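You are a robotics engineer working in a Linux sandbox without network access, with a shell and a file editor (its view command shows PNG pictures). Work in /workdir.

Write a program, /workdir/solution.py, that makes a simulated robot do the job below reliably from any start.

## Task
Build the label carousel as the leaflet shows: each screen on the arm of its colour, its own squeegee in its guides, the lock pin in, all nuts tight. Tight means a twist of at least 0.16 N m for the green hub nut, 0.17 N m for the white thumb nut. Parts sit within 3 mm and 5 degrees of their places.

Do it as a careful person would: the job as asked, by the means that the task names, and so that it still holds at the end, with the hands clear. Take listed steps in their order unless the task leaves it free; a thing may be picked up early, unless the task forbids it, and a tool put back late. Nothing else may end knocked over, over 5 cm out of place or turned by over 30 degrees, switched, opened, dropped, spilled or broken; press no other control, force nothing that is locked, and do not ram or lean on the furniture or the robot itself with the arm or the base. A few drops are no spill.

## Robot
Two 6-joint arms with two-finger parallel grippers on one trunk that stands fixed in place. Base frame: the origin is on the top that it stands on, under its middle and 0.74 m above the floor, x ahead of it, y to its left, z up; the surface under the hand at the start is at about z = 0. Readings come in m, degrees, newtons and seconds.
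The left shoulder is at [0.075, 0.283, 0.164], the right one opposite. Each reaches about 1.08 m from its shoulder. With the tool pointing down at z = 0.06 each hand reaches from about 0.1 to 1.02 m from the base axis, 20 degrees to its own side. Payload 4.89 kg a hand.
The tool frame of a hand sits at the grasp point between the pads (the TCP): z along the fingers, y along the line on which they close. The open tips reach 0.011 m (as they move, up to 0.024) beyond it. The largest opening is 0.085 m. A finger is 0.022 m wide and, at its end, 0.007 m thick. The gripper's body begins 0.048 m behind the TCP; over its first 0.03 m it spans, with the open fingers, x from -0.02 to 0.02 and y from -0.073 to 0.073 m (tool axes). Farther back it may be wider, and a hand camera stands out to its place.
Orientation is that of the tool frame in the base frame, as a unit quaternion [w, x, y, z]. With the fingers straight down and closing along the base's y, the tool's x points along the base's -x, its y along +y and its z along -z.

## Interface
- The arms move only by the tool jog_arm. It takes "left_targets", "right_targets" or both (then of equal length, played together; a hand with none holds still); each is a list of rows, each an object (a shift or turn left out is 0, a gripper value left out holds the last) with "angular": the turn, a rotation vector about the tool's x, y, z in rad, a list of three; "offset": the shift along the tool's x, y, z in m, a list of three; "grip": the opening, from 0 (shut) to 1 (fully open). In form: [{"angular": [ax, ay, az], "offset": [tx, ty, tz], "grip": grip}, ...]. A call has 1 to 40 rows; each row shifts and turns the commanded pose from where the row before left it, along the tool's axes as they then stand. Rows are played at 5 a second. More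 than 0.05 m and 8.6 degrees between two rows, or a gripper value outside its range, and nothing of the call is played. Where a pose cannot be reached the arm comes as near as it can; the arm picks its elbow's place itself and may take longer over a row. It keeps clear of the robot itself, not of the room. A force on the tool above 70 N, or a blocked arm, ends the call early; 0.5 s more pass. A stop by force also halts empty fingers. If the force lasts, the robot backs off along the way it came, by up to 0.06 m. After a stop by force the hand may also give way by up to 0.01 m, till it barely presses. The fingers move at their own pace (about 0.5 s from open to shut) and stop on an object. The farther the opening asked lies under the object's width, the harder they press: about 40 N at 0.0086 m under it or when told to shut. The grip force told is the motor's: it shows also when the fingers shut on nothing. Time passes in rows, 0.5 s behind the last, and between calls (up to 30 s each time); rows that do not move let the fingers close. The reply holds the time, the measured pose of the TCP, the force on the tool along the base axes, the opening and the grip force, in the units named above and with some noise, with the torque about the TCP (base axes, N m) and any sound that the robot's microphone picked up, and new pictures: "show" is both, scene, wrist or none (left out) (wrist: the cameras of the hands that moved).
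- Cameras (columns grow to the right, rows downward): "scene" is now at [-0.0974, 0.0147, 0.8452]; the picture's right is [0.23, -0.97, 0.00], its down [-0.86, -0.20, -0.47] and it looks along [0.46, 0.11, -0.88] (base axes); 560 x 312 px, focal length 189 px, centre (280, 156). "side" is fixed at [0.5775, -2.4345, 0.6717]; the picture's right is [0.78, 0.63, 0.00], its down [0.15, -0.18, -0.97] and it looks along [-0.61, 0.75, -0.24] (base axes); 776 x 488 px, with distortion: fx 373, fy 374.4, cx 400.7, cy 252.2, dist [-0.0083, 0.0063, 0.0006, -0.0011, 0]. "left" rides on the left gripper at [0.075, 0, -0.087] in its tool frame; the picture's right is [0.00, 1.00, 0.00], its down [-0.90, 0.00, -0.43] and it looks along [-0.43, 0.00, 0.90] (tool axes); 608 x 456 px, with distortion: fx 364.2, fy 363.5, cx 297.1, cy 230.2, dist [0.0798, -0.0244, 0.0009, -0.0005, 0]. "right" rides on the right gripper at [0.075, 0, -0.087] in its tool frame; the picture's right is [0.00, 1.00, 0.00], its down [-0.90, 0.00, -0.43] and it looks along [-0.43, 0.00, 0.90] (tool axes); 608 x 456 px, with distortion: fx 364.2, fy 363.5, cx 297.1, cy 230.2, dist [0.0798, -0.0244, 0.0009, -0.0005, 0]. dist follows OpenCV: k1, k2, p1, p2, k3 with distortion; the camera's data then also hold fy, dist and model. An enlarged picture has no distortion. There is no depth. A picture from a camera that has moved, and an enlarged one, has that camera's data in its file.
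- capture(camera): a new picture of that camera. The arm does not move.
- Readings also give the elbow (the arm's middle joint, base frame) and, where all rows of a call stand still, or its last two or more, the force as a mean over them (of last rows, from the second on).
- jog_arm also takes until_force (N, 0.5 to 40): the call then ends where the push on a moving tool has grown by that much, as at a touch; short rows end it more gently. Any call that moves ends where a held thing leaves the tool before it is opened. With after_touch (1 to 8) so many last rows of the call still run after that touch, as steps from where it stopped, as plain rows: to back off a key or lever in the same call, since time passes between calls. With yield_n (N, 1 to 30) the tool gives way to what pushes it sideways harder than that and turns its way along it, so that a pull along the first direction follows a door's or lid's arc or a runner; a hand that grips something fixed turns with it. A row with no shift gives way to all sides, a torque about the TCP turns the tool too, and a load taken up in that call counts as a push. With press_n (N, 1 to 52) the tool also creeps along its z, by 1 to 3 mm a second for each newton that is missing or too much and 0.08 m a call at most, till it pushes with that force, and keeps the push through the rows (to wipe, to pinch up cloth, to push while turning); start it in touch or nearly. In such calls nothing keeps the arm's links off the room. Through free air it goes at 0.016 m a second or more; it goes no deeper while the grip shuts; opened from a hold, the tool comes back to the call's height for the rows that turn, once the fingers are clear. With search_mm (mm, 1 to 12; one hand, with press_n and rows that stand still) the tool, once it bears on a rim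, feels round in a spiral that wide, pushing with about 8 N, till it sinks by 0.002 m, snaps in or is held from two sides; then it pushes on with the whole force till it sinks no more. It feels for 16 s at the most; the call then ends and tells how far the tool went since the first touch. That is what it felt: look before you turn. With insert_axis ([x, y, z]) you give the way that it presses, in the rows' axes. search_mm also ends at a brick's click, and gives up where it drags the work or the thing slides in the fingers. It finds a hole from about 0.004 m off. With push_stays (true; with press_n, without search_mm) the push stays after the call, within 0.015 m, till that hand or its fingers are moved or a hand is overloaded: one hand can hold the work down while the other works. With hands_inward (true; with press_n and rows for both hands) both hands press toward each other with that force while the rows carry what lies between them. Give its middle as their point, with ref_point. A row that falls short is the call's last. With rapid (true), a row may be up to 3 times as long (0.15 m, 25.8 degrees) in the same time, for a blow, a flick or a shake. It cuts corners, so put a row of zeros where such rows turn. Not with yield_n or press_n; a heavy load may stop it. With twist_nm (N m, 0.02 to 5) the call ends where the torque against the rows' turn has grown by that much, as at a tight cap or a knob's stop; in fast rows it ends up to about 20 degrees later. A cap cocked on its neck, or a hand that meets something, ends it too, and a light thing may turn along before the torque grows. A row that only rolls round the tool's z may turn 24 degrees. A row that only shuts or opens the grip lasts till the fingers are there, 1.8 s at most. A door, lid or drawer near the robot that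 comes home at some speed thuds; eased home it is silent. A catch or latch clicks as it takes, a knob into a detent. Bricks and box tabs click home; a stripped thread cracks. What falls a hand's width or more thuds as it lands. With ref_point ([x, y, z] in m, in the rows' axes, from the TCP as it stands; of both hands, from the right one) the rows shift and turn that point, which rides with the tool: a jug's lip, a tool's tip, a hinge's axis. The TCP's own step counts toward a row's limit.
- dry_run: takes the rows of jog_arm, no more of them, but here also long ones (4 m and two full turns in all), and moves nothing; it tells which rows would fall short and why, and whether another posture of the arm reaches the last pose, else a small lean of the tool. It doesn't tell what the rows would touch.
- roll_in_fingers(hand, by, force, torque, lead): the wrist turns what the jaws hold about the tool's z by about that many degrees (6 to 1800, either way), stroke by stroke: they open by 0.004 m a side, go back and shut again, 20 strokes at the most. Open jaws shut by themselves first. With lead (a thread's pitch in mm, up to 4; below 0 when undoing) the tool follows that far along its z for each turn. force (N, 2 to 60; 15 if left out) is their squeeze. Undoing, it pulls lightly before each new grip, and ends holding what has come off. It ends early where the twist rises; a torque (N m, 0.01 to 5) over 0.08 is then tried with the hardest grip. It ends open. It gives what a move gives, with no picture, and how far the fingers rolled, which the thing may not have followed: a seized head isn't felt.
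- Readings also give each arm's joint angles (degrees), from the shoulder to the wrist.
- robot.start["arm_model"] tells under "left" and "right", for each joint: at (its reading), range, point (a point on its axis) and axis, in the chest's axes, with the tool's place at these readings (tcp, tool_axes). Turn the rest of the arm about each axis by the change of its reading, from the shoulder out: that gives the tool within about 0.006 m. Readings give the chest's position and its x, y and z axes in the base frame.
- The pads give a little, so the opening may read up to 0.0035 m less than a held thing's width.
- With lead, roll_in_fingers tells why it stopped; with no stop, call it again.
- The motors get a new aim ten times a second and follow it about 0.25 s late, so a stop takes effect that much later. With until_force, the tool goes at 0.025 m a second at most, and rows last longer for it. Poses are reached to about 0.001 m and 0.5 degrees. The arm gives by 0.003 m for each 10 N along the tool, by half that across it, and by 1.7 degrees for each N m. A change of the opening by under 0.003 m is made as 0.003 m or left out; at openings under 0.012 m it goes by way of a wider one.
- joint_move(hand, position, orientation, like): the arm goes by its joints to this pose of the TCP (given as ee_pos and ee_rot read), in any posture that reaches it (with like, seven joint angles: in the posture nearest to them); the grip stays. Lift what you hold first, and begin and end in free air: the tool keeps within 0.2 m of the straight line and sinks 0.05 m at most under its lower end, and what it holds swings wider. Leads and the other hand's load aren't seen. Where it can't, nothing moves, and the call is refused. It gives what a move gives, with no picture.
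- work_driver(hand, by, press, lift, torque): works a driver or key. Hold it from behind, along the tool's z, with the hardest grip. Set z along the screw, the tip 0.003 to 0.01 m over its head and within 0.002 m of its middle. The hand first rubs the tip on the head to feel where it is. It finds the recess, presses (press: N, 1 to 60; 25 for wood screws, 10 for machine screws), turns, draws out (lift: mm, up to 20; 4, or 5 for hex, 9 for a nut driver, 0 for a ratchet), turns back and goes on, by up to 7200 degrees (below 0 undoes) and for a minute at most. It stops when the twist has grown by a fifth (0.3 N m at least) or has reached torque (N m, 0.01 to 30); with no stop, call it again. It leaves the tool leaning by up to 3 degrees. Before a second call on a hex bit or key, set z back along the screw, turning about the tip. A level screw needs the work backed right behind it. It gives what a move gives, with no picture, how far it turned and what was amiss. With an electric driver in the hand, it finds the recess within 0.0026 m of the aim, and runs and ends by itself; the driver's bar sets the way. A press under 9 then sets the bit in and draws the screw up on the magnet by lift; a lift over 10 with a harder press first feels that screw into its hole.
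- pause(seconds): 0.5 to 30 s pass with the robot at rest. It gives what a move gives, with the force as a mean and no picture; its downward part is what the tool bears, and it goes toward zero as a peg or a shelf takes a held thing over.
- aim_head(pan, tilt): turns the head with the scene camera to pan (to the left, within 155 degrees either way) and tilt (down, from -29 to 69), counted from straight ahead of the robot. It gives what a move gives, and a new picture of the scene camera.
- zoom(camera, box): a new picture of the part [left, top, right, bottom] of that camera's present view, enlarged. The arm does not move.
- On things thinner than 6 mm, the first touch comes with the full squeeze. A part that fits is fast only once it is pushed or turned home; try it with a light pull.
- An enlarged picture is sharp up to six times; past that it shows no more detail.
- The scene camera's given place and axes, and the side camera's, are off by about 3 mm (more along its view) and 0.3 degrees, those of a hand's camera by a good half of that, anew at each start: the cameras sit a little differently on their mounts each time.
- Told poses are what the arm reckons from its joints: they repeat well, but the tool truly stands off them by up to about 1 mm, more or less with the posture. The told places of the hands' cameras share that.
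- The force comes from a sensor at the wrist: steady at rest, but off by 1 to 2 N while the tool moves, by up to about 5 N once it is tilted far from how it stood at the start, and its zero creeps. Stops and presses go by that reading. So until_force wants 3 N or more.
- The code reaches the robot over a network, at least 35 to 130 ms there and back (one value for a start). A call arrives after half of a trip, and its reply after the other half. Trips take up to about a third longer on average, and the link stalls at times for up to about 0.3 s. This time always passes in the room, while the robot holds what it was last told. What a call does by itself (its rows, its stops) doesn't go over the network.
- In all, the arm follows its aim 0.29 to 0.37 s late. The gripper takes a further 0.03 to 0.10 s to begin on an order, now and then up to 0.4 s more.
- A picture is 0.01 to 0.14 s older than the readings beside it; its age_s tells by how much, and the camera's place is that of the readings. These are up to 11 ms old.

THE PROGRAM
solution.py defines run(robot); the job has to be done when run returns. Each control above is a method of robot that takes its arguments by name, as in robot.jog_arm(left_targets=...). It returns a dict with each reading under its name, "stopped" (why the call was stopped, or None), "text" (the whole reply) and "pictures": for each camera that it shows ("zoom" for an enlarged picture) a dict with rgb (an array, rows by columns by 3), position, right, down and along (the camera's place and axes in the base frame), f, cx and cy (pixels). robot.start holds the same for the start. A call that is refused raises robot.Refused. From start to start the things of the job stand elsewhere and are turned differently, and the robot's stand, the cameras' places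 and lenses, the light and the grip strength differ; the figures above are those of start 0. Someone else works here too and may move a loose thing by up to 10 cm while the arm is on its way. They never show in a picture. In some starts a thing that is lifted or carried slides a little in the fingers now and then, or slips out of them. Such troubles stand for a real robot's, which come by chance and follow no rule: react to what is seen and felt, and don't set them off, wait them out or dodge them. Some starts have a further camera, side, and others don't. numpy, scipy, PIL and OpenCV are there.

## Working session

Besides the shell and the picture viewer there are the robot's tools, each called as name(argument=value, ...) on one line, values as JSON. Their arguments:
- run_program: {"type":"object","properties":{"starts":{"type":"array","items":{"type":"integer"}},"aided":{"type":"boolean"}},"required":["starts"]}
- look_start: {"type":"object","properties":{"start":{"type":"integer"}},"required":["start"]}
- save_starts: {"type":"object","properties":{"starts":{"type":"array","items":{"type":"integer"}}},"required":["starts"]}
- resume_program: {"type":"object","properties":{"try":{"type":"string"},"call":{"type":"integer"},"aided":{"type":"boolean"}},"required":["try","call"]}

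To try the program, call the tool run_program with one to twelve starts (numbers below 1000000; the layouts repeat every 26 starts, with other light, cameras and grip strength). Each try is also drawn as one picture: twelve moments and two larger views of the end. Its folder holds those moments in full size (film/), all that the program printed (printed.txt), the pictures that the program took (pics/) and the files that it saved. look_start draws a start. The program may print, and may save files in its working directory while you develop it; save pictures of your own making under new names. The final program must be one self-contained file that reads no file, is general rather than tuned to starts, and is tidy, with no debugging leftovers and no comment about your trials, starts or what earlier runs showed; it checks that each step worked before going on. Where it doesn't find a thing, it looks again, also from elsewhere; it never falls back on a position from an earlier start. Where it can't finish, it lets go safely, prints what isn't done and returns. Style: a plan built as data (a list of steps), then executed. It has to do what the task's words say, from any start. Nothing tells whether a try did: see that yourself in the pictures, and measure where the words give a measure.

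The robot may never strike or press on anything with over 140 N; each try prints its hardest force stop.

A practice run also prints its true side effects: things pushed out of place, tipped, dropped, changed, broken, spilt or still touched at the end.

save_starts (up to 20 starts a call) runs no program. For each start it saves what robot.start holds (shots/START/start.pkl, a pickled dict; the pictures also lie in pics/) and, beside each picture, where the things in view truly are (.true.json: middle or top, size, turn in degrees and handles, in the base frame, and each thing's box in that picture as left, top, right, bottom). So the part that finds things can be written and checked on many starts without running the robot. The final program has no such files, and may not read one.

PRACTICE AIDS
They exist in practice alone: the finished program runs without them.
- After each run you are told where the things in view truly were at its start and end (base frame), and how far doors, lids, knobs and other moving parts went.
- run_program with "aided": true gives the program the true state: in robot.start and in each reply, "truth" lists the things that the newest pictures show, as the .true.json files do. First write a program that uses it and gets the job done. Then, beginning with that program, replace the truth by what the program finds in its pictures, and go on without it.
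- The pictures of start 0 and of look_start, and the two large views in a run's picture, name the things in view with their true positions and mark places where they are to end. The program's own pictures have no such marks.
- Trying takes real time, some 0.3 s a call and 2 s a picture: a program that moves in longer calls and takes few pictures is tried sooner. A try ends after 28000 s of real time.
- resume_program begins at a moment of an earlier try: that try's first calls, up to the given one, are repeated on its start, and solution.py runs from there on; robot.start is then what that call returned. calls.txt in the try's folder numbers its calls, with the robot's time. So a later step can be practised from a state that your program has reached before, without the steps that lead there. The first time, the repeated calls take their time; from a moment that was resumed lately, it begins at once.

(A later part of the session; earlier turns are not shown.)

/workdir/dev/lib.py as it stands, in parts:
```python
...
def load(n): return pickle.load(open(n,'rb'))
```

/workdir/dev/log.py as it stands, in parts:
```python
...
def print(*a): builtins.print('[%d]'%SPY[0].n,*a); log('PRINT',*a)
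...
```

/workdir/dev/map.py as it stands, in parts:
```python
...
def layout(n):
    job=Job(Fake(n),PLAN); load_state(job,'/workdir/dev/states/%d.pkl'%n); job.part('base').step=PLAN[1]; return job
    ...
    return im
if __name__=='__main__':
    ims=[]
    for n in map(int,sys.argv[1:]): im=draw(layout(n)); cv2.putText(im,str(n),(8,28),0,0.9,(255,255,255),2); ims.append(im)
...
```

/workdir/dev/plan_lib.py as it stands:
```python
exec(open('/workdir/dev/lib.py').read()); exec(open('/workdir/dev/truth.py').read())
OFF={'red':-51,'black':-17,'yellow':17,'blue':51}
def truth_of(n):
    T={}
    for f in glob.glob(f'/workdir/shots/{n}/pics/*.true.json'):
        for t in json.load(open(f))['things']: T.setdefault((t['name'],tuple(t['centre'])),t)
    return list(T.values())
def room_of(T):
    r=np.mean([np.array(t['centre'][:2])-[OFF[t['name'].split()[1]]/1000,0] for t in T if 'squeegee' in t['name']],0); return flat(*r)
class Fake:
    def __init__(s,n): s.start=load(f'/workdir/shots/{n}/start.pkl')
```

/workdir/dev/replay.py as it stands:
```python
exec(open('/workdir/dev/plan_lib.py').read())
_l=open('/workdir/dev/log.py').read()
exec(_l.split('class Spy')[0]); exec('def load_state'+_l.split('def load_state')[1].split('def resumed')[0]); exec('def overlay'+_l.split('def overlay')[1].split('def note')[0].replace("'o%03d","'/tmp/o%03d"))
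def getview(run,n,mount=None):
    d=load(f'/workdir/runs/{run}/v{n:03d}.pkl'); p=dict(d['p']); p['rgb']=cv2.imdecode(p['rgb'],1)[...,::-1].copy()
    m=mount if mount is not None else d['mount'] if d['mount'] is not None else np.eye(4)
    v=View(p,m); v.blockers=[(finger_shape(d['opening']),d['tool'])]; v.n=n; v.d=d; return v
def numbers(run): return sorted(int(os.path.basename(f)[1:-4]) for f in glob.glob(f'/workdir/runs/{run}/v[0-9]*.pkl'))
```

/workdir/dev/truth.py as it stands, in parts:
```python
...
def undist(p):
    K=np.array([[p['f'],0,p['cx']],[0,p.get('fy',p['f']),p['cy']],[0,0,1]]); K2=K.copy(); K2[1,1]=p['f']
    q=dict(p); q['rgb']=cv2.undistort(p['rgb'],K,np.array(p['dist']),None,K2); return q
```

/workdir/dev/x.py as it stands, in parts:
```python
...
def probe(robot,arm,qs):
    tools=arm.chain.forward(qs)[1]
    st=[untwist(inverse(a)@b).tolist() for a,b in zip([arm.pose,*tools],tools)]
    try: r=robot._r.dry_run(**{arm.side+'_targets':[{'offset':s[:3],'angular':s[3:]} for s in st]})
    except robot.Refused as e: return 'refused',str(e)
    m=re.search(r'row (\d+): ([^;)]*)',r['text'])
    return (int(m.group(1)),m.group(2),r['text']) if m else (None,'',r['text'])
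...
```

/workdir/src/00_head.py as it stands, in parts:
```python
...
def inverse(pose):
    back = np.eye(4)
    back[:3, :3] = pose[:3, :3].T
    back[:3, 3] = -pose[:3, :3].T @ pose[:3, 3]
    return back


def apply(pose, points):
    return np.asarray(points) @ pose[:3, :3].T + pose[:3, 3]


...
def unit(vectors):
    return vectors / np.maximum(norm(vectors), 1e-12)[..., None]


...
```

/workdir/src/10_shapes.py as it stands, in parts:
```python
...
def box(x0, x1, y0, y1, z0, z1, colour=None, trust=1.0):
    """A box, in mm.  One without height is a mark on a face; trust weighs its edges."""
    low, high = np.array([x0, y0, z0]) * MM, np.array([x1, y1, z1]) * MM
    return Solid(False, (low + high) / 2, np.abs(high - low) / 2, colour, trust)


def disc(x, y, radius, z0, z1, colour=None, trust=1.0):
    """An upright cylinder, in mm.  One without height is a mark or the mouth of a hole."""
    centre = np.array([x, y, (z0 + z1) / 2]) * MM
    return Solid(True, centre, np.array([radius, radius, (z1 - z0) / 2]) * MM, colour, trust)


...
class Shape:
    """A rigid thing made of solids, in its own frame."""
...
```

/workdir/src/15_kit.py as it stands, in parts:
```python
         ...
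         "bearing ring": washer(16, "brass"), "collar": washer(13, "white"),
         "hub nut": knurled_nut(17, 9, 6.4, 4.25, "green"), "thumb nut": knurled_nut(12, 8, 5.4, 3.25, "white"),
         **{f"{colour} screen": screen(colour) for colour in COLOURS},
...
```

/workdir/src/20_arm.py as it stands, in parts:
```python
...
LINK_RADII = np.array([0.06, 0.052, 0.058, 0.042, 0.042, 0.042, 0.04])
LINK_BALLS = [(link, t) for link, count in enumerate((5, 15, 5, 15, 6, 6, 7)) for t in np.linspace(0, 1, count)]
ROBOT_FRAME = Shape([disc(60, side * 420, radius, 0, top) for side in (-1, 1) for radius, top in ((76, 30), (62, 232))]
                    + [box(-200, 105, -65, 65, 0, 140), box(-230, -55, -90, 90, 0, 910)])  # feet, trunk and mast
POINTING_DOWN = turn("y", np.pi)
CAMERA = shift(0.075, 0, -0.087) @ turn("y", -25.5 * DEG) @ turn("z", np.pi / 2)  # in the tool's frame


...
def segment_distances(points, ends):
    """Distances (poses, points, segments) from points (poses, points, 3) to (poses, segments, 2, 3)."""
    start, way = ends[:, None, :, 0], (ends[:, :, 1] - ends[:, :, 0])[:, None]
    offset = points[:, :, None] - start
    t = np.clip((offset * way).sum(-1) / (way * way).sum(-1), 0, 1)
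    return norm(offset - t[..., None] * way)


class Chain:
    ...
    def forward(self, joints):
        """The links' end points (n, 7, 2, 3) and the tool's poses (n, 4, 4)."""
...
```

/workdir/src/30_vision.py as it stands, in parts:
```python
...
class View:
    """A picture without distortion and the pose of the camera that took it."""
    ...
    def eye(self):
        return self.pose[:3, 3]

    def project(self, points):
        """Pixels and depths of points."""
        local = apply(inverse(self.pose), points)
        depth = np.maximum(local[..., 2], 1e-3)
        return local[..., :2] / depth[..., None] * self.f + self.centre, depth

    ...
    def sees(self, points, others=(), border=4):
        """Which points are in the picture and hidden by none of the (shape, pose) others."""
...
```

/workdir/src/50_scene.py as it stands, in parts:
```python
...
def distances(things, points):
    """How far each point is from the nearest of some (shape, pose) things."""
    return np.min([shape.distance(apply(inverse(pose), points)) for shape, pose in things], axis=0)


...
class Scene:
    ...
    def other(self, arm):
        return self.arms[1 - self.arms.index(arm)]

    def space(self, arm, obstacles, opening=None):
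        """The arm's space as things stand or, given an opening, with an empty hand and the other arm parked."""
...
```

View /tmp/m1.png

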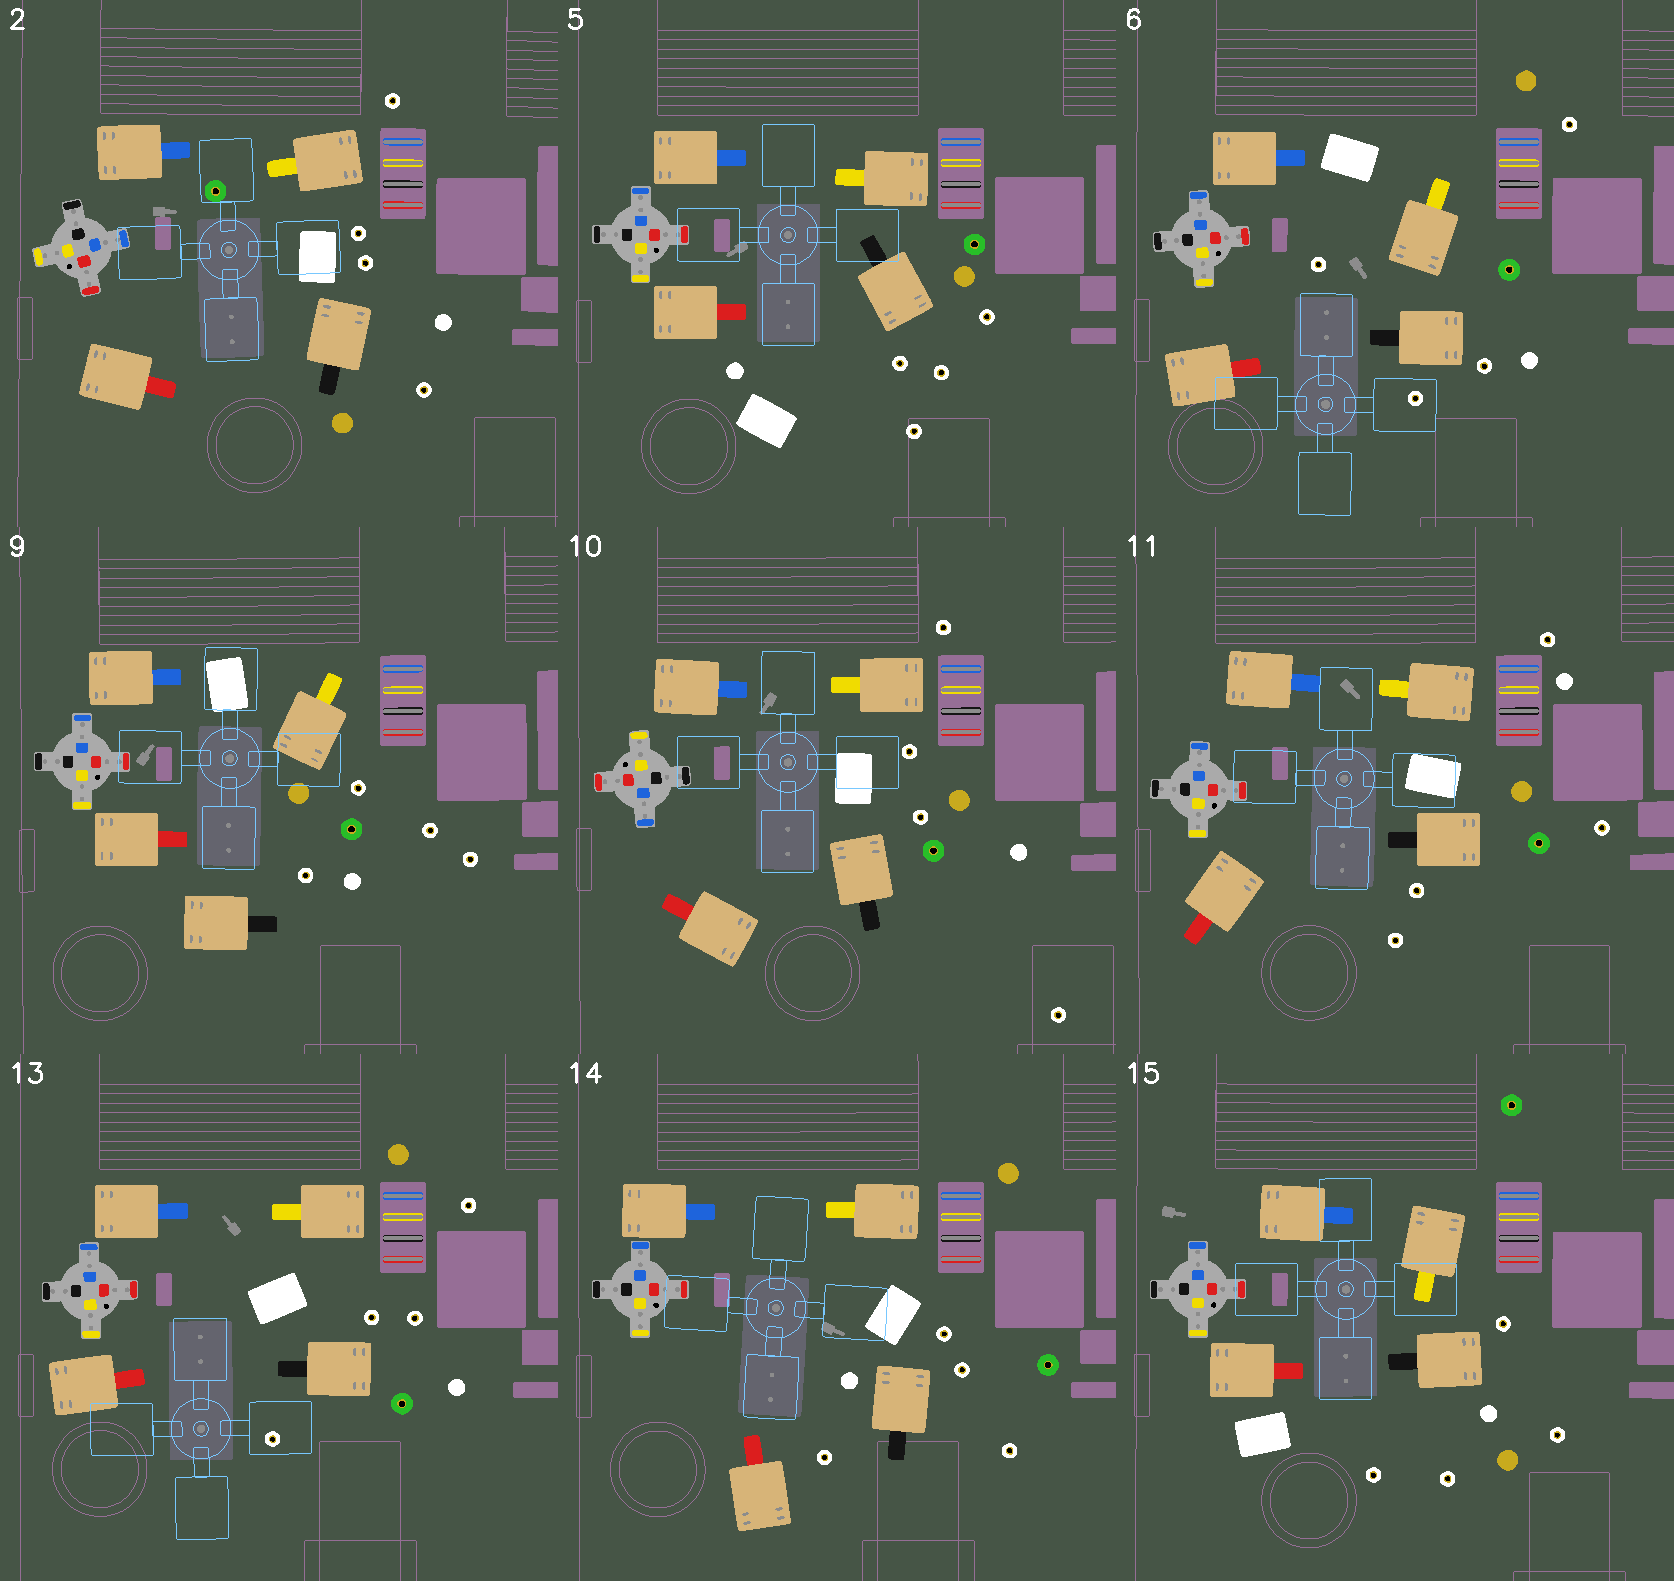

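View /tmp/m.png

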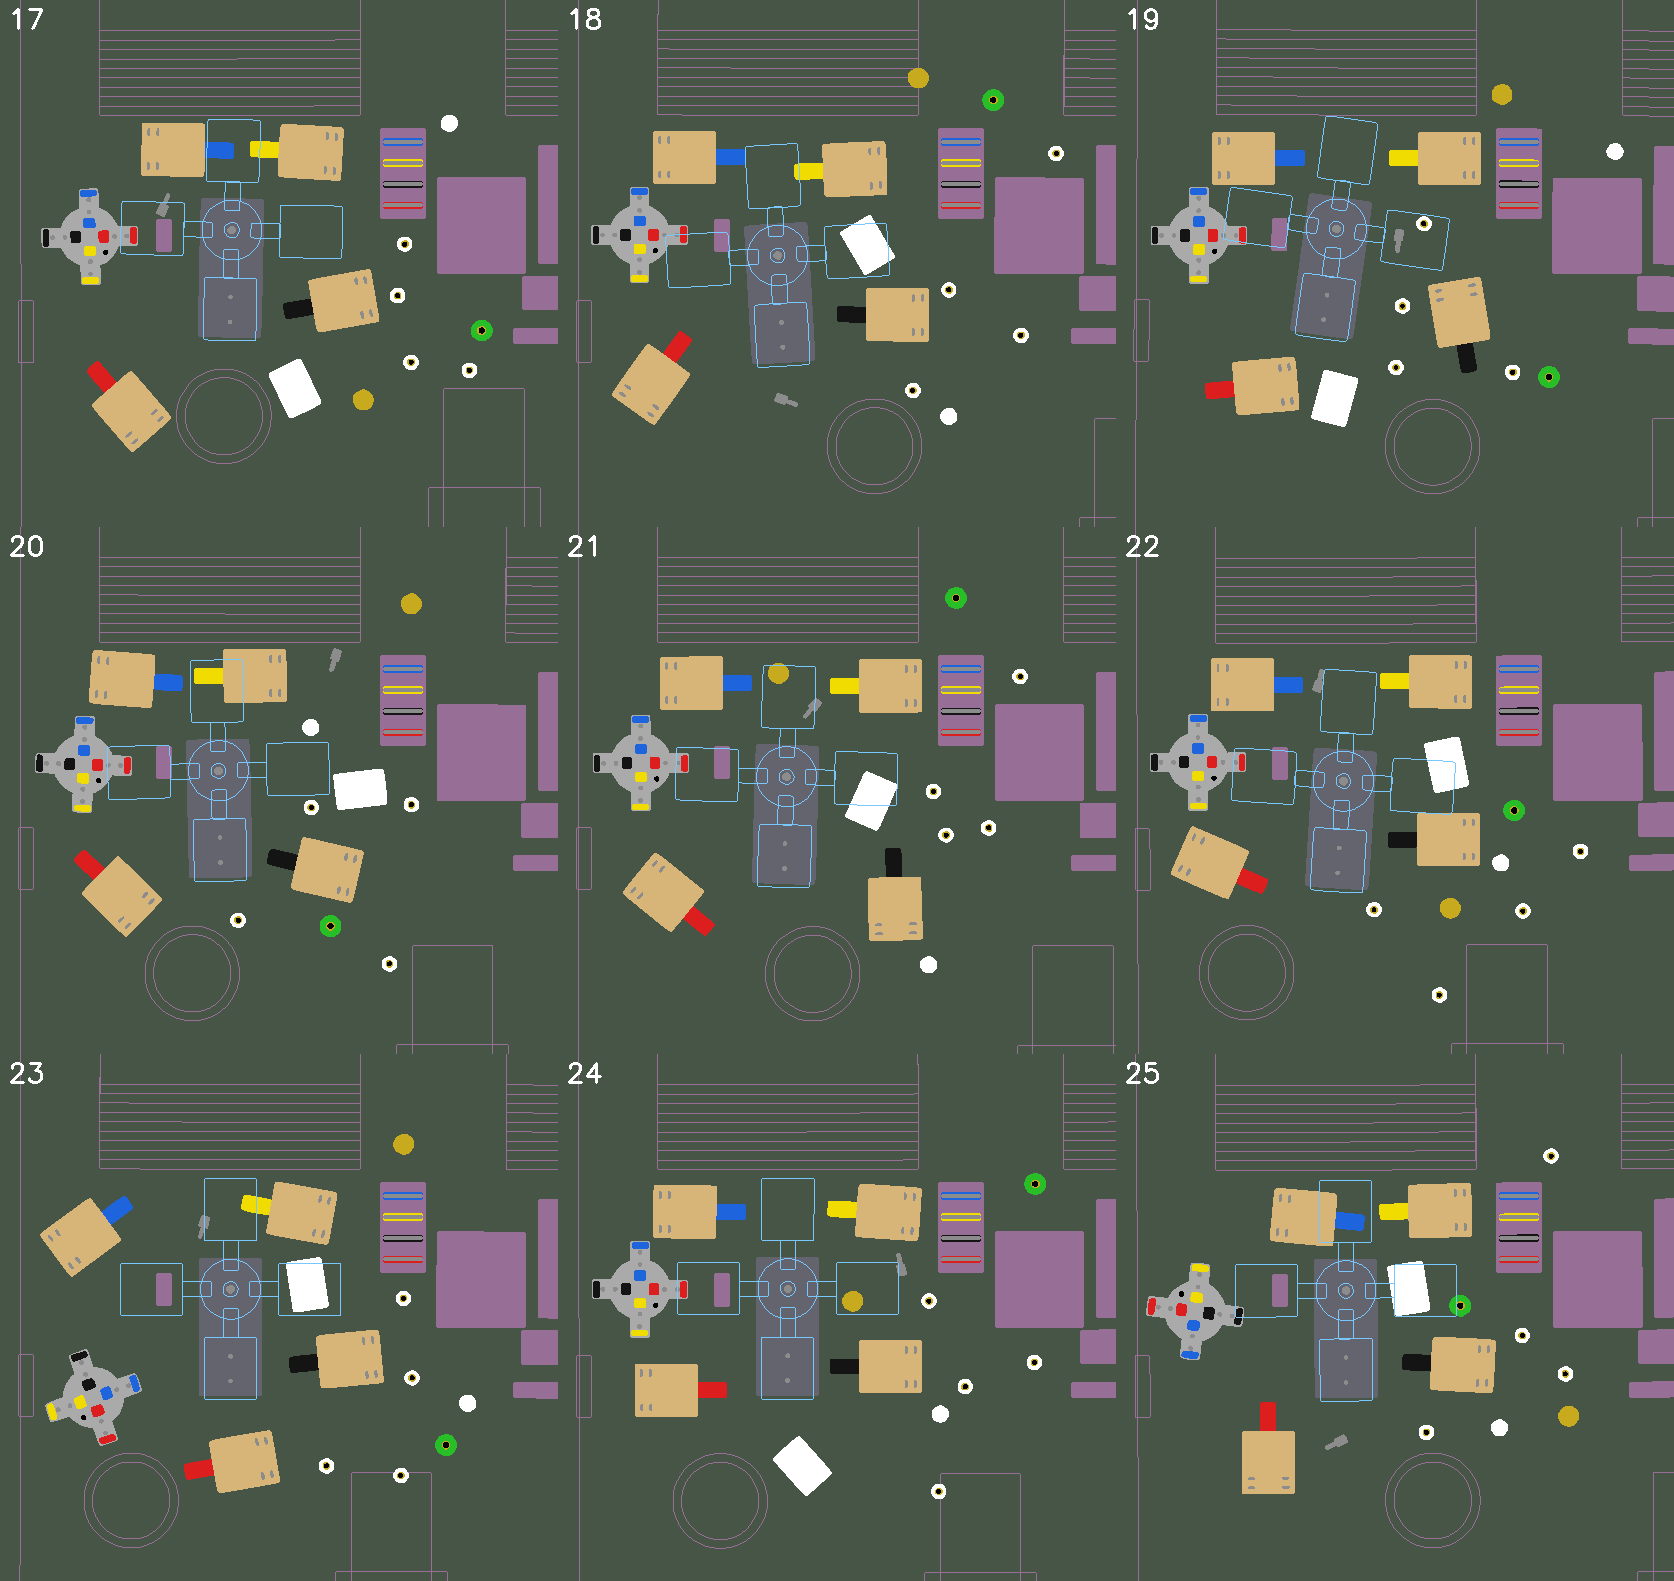

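```bash
cd /workdir; cat > /tmp/a.py <<'E'
exec(open('/workdir/dev/map.py').read().split("if __name__=='__main__':\n    ims")[0])
job=layout(10); print([(p.middle*1e3).round() for p in job.parts if p.name=='thumb nut'],[t['centre'] for t in truth_of(10) if 'thumb' in t['name']])
ims=[]
for run in ('016_start36','018_start49','016_start31'):
  c=0
  for k in numbers(run):
    v=getview(run,k)
    if v.sees(np.array([[0.03,0,0.03]]),border=60)[0] and c<2:
        im=np.ascontiguousarray(v.rgb[...,::-1]); c+=1
        for p in ([0,0,0],[0.1,0,0],[0,0.1,0]): cv2.circle(im,tuple(v.project(np.array(p))[0].astype(int).tolist()),3,(255,0,255),-1)
        cv2.putText(im,'%s/%d'%(run,k),(5,20),0,0.7,(255,255,255),2); ims.append(im)
ims=(ims+[ims[0]*0]*6)[:6]
cv2.imwrite('/tmp/m.png',np.vstack([np.hstack(ims[:3]),np.hstack(ims[3:])]))
E
python /tmp/a.py; grep "thumb" runs/016_start36/log.txt | grep check | cut -c1-140
```

```text
[array([417., 264.,   7.]), array([312., 246.,   7.]), array([617., 209.,   7.]), array([-8., 24.,  7.])] [[0.617, 0.21, 0.008]]
[37 t83 c35]   check thumb nut (417.2 264.1 -0.0 yaw -0.0 lean 0.0) score 0.96 n 130 col 0.62 OK
[41 t83 c39]   check thumb nut (311.6 246.1 -0.0 yaw -0.0 lean 0.0) score 0.96 n 130 col 0.74 OK
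[46 t114 c44]   check thumb nut (617.4 209.3 -0.0 yaw -0.0 lean 0.0) score 0.96 n 131 col 0.56 OK
[48 t114 c48]   check thumb nut (239.2 -13.9 -0.0 yaw -0.4 lean 0.0) score 0.77 n 3 col inf no
[49 t114 c50]   check thumb nut (-7.6 24.0 0.0 yaw -0.1 lean 0.0) score 0.64 n 87 col 1.69 OK
```

View /tmp/m.png

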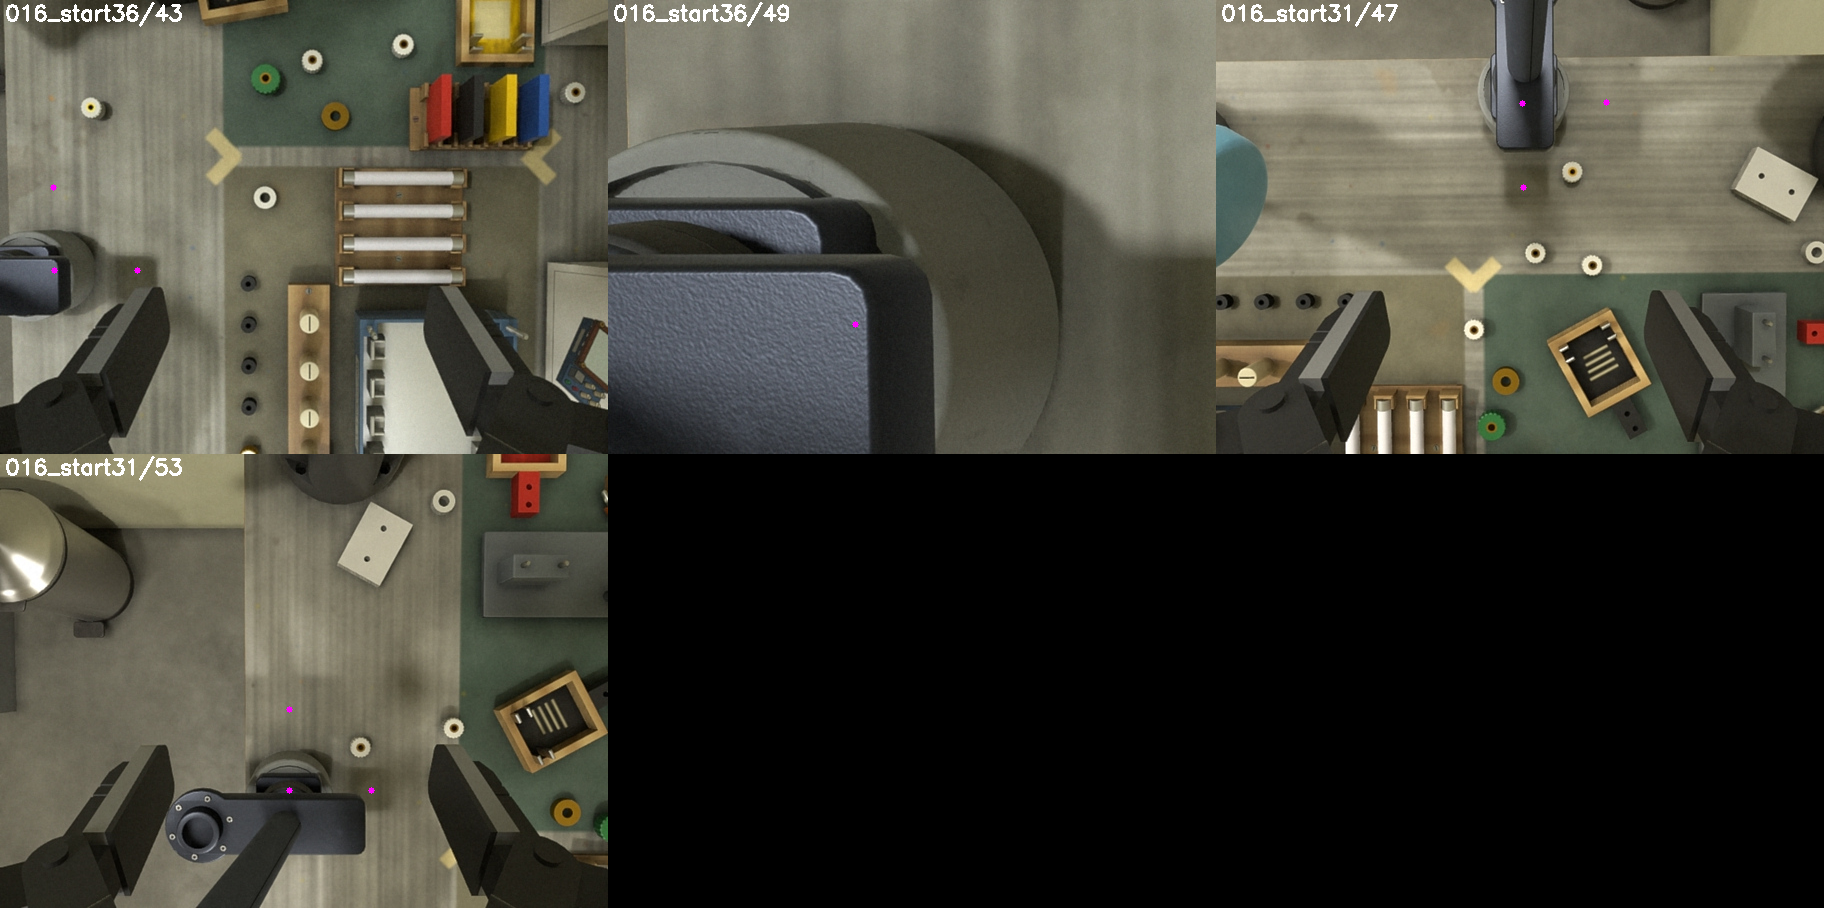

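```bash
cd /workdir; cat > /tmp/a.py <<'E'
exec(open('/workdir/dev/map.py').read().split("if __name__=='__main__':\n    ims")[0])
ims=[]
for n in range(26):
    s=load('/workdir/shots/%d/start.pkl'%n); print(n,list(s['pictures']),s.get('head pan, tilt'),np.round(s['pictures']['scene']['position'],3) if 'scene' in s['pictures'] else '',np.round(s['pictures']['side']['position'],2) if 'side' in s['pictures'] else '')
    if 'side' in s['pictures'] and len(ims)<6:
        v=View(undist(s['pictures']['side'])); c=v.project(np.array([0,0,0.4]))[0].astype(int); im=np.pad(v.rgb[...,::-1],((200,200),(200,200),(0,0)))[c[1]+90:c[1]+310,c[0]+110:c[0]+290]
        im=cv2.resize(im,None,fx=3,fy=3,interpolation=cv2.INTER_CUBIC)
        for p in ([0,0,0],[0,0,0.2],[0,0,0.4],[0,0,0.6],[0,0,0.8],[-0.1,0,0],[-0.1,0,0.4],[-0.1,0,0.8]): cv2.circle(im,tuple(((v.project(np.array(p))[0]-c+[90,110]+0.5)*3).astype(int).tolist()),3,(255,0,255) if p[0]==0 else (0,255,255),-1)
        ims.append(im)
ims=(ims+[ims[0]*0]*6)[:6]
cv2.imwrite('/tmp/m.png',np.vstack([np.hstack(ims[:3]),np.hstack(ims[3:])]))
E
python /tmp/a.py | cut -c1-140
```

```text
0 ['scene', 'right', 'left', 'side'] [13.2, 62.0] [-0.1   0.01  0.84] [ 0.58 -2.43  0.67]
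1 ['scene', 'right', 'left', 'side'] [8.2, 65.7] [-0.1   0.01  0.84] [ 0.57 -2.31  1.  ]
2 ['scene', 'right', 'left', 'side'] [36.8, 58.4] [-0.1   0.04  0.85] [ 0.23 -2.75  1.  ]
3 ['scene', 'right', 'left', 'side'] [17.6, 60.6] [-0.1   0.02  0.85] [ 0.21 -2.54  1.1 ]
4 ['scene', 'right', 'left', 'side'] None [ 0.62 -1.78  1.51] [-1.25 -2.41  1.51]
5 ['scene', 'right', 'left', 'side'] [29.0, 62.6] [-0.1   0.03  0.84] [ 0.55 -2.24  1.08]
6 ['scene', 'right', 'left', 'side'] [16.5, 61.8] [-0.1   0.02  0.85] [ 0.31 -2.7   0.58]
7 ['scene', 'right', 'left', 'side'] [51.4, 62.4] [-0.12  0.05  0.84] [ 0.51 -2.19  1.04]
8 ['scene', 'right', 'left', 'side'] [38.9, 52.8] [-0.1   0.05  0.86] [ 0.58 -2.33  0.61]
9 ['scene', 'right', 'left', 'side'] [23.6, 57.8] [-0.1   0.03  0.85] [ 0.66 -2.36  0.71]
10 ['scene', 'right', 'left', 'side'] [33.9, 59.9] [-0.1   0.04  0.85] [ 0.4  -2.29  0.87]
11 ['scene', 'right', 'left', 'side'] [20.8, 67.4] [-0.11  0.02  0.84] [ 0.62 -2.59  1.06]
12 ['scene', 'right', 'left', 'side'] None [ 0.67 -1.72  1.6 ] [-1.15 -2.39  1.6 ]
13 ['scene', 'right', 'left', 'side'] None [ 0.6  -2.48  1.51] [-1.   -2.66  1.33]
14 ['scene', 'right', 'left', 'side'] None [ 0.55 -1.79  1.6 ] [-1.86 -2.11  1.6 ]
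15 ['scene', 'right', 'left', 'side'] [28.4, 60.5] [-0.1   0.03  0.85] [ 0.46 -2.5   0.6 ]
16 ['scene', 'right', 'left', 'side'] None [ 0.55 -2.48  1.48] [-1.78 -2.29  1.3 ]
17 ['scene', 'right', 'left', 'side'] [31.1, 62.0] [-0.1   0.03  0.84] [ 0.11 -2.44  0.89]
18 ['scene', 'right', 'left', 'side'] [46.5, 56.3] [-0.11  0.05  0.85] [ 0.2  -2.68  1.04]
19 ['scene', 'right', 'left', 'side'] None [0.57 0.73 1.61] [-2.06 -1.52  1.61]
20 ['scene', 'right', 'left', 'side'] None [ 0.41 -2.58  1.42] [-1.21 -2.36  1.5 ]
21 ['scene', 'right', 'left', 'side'] [52.2, 55.7] [-0.12  0.06  0.85] [ 0.49 -2.27  0.9 ]
22 ['scene', 'right', 'left', 'side'] [16.0, 65.2] [-0.1   0.02  0.84] [ 0.32 -2.51  0.85]
23 ['scene', 'right', 'left', 'side'] [28.2, 60.2] [-0.1   0.03  0.85] [ 0.67 -2.27  0.95]
24 ['scene', 'right', 'left', 'side'] [31.1, 62.6] [-0.11  0.03  0.84] [ 0.39 -2.48  0.66]
25 ['scene', 'right', 'left', 'side'] [43.7, 59.9] [-0.11  0.05  0.85] [ 0.08 -2.75  0.87]
```

View /tmp/m.png

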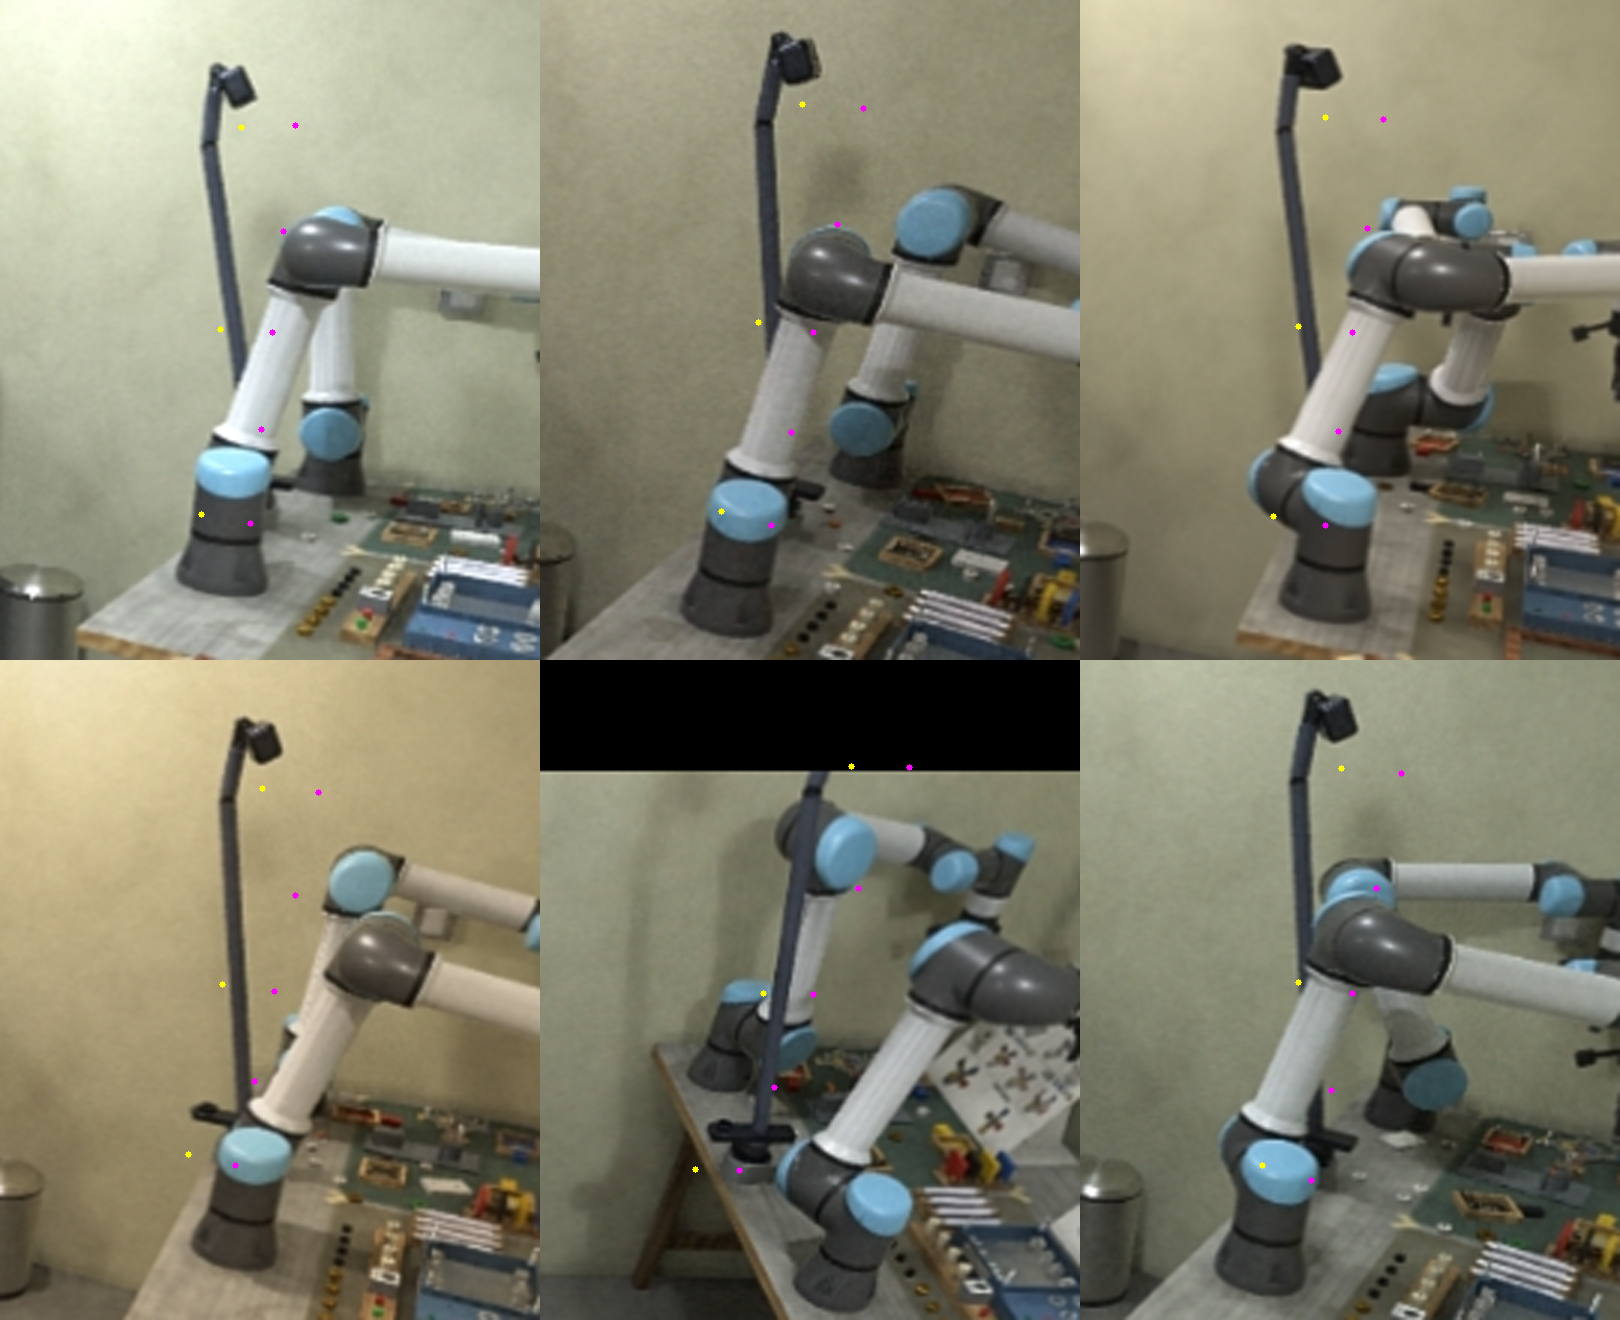

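```bash
cd /workdir; cat > /tmp/a2.py <<'E'
exec(open('/workdir/dev/replay.py').read())
def tri(obs):
    A=[];b=[]
    for v,p in obs:
        d=unit(v.pose[:3,:3]@np.r_[(np.array(p)-v.centre)/v.f,1]); M=np.eye(3)-np.outer(d,d); A.append(M); b.append(M@v.eye)
    return (np.linalg.lstsq(np.vstack(A),np.hstack(b),rcond=None)[0]*1e3).round()
a,b=getview('016_start31',47),getview('016_start31',53)
print(tri([(a,(281,148)),(b,(365,399))]),tri([(a,(337,148)),(b,(365,345))]),tri([(a,(307,80)),(b,(300,368))]))
def on(v,p,z):
    d=v.pose[:3,:3]@np.r_[(np.array(p)-v.centre)/v.f,1]; return ((v.eye+d*(z-v.eye[2])/d[2])*1e3).round()
print(on(b,(166,378),0.1),on(b,(290,297),0),on(b,(290,305),0.04),on(b,(250,335),0.04),on(b,(330,335),0.04))
c=getview('016_start36',43); print(on(c,(96,275),0),on(c,(50,231),0))
E
python /tmp/a2.py
python - <<'E'
def sub(p,old,new):
    s=open(p).read(); assert s.count(old)==1,(p,old[:60],s.count(old)); open(p,'w').write(s.replace(old,new))
s=open('/workdir/src/20_arm.py').read(); old=s[s.index('ROBOT_FRAME = '):s.index('POINTING_DOWN')]
sub('/workdir/src/20_arm.py',old,'''ROBOT_FRAME = Shape(
    [disc(60, side * 420, radius, 0, top) for side in (-1, 1) for radius, top in ((76, 30), (62, 232))]  # the feet
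    + [disc(0, 0, 50, 0, 90), box(-125, 72, -33, 33, 75, 112), box(-190, -50, -70, 70, 770, 920)]  # trunk and head
    + [disc(-3 - 13 * k, 0, 36, 110 + 55 * k, 165 + 55 * k) for k in range(12)])  # the slanting mast
''')
E
cat > /tmp/a.py <<'E'
exec(open('/workdir/dev/map.py').read().split("if __name__=='__main__':\n    ims")[0])
job=layout(0); out=load('/workdir/runs/017_start0/probe.pkl')
def detail(arm,q,oq):
    job.other(arm).joints=oq; sp=job.space(arm,[]); sp.obstacles=sp.obstacles[:1]; links,tools=arm.chain.forward(q); t=sp.along[:,None]
    pts=np.concatenate([links[:,sp.link,0]*(1-t)+links[:,sp.link,1]*t, sp.hand[:,:3]@tools[:,:3,:3].transpose(0,2,1)+tools[:,None,:3,3]],1)[0]
    link=np.r_[sp.link,np.full(len(sp.hand),7)]
    d=ROBOT_FRAME.distances(pts)-sp.radii[:,None]; d[link<=1]=1; i,j=np.unravel_index(d.argmin(),d.shape); a=('frame',d[i,j],link[i],j,pts[i])
    g=segment_distances(pts[None],links[:,:4])[0]-LINK_RADII[:4]-sp.radii[:,None]; g[link<5]=1; g[(link<7),2:]=1; g[:,2]=1; i,j=np.unravel_index(g.argmin(),g.shape); c=('self',g[i,j],link[i],j,pts[i])
    m=min((a,c),key=lambda x:x[1]); return m[0],round(m[1]*1e3),int(m[2]),int(m[3]),(apply(inverse(tools[0]),m[4])*1e3).round().astype(int).tolist()
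from collections import defaultdict
B=defaultdict(list); F=defaultdict(list)
def key(d): return (d[0],d[2],min(d[3],7) if d[0]=='frame' else d[3], 'cam' if d[2]==7 and d[4][0]>45 else 'fing' if d[2]==7 and d[4][2]>-45 else '')
for side,qs,k,w,oq in out:
    arm=job.arms[side=='left']
    if k and 'body' in w: d=detail(arm,qs[k-1],oq); B[key(d)].append(d[1])
    ds=[detail(arm,q,oq) for q in (qs[:k-1][::-1][4::3] if k else qs[::2])]
    if ds: d=min(ds,key=lambda d:d[1]); F[key(d)].append(d[1])
for k in sorted(B): print(k,'boundary',sorted(B[k]),'free',sorted(F[k])[:6])
E
python /tmp/a.py
```

```text
[ 73. -25. 105.] [ 73.  26. 105.] [11.  0. 99.]
[-115.   -7.  100.] [ 0. 49.  0.] [ 1. 49. 40.] [-43.  15.  40.] [46. 15. 40.]
[50. -6.  0.] [-5. 48.  0.]
('frame', 2, 7, '') boundary [-35, -33, -29, -28, -17, -17, -14, -8, 0] free [-14, -11, -4, -1, 0, 1]
('frame', 4, 7, '') boundary [-39, -38] free [-31, 10, 13, 37]
('frame', 5, 7, '') boundary [-55, -53, -52, -50, -50, -47, -46, -46, -42, -42, -41, -39, -38, -38, -34, -34, -33, -32, -31] free [-33, -31, -31, -25, -24, -19]
('frame', 6, 7, '') boundary [-50, -41] free [-28, -25, -24, 1, 38, 39]
('frame', 7, 1, 'fing') boundary [7] free [43, 46, 72]
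('frame', 7, 3, 'cam') boundary [0] free []
('frame', 7, 3, 'fing') boundary [15] free [44, 46, 80]
('frame', 7, 5, 'fing') boundary [-22, -21] free [-23, -23, -9, 7, 11, 21]
('frame', 7, 7, '') boundary [-43, -38, -37, -37, -36, -36, -35, -34, -34, -33, -32, -32, -32, -32, -31, -30, -30, -29, -29, -28, -25, -24, -24, -23] free [-28, -26, -21, -19, -16, -13]
('frame', 7, 7, 'cam') boundary [-46, -45, -33, -32, -30] free [-31, -14, -10, -4, -4, -3]
('frame', 7, 7, 'fing') boundary [-23, -23, -20, -18] free [-19, -7, 8, 14, 19, 29]
('self', 5, 1, '') boundary [19] free []
('self', 7, 0, 'cam') boundary [3, 7, 7, 9] free [40, 51, 56, 65, 92]
('self', 7, 0, 'fing') boundary [7, 13, 14, 15, 15, 15, 16, 17, 18, 22, 23, 24, 24] free [23, 27, 37, 42, 46, 53]
('self', 7, 1, 'fing') boundary [12, 22] free [28, 55, 59, 73, 82]
```

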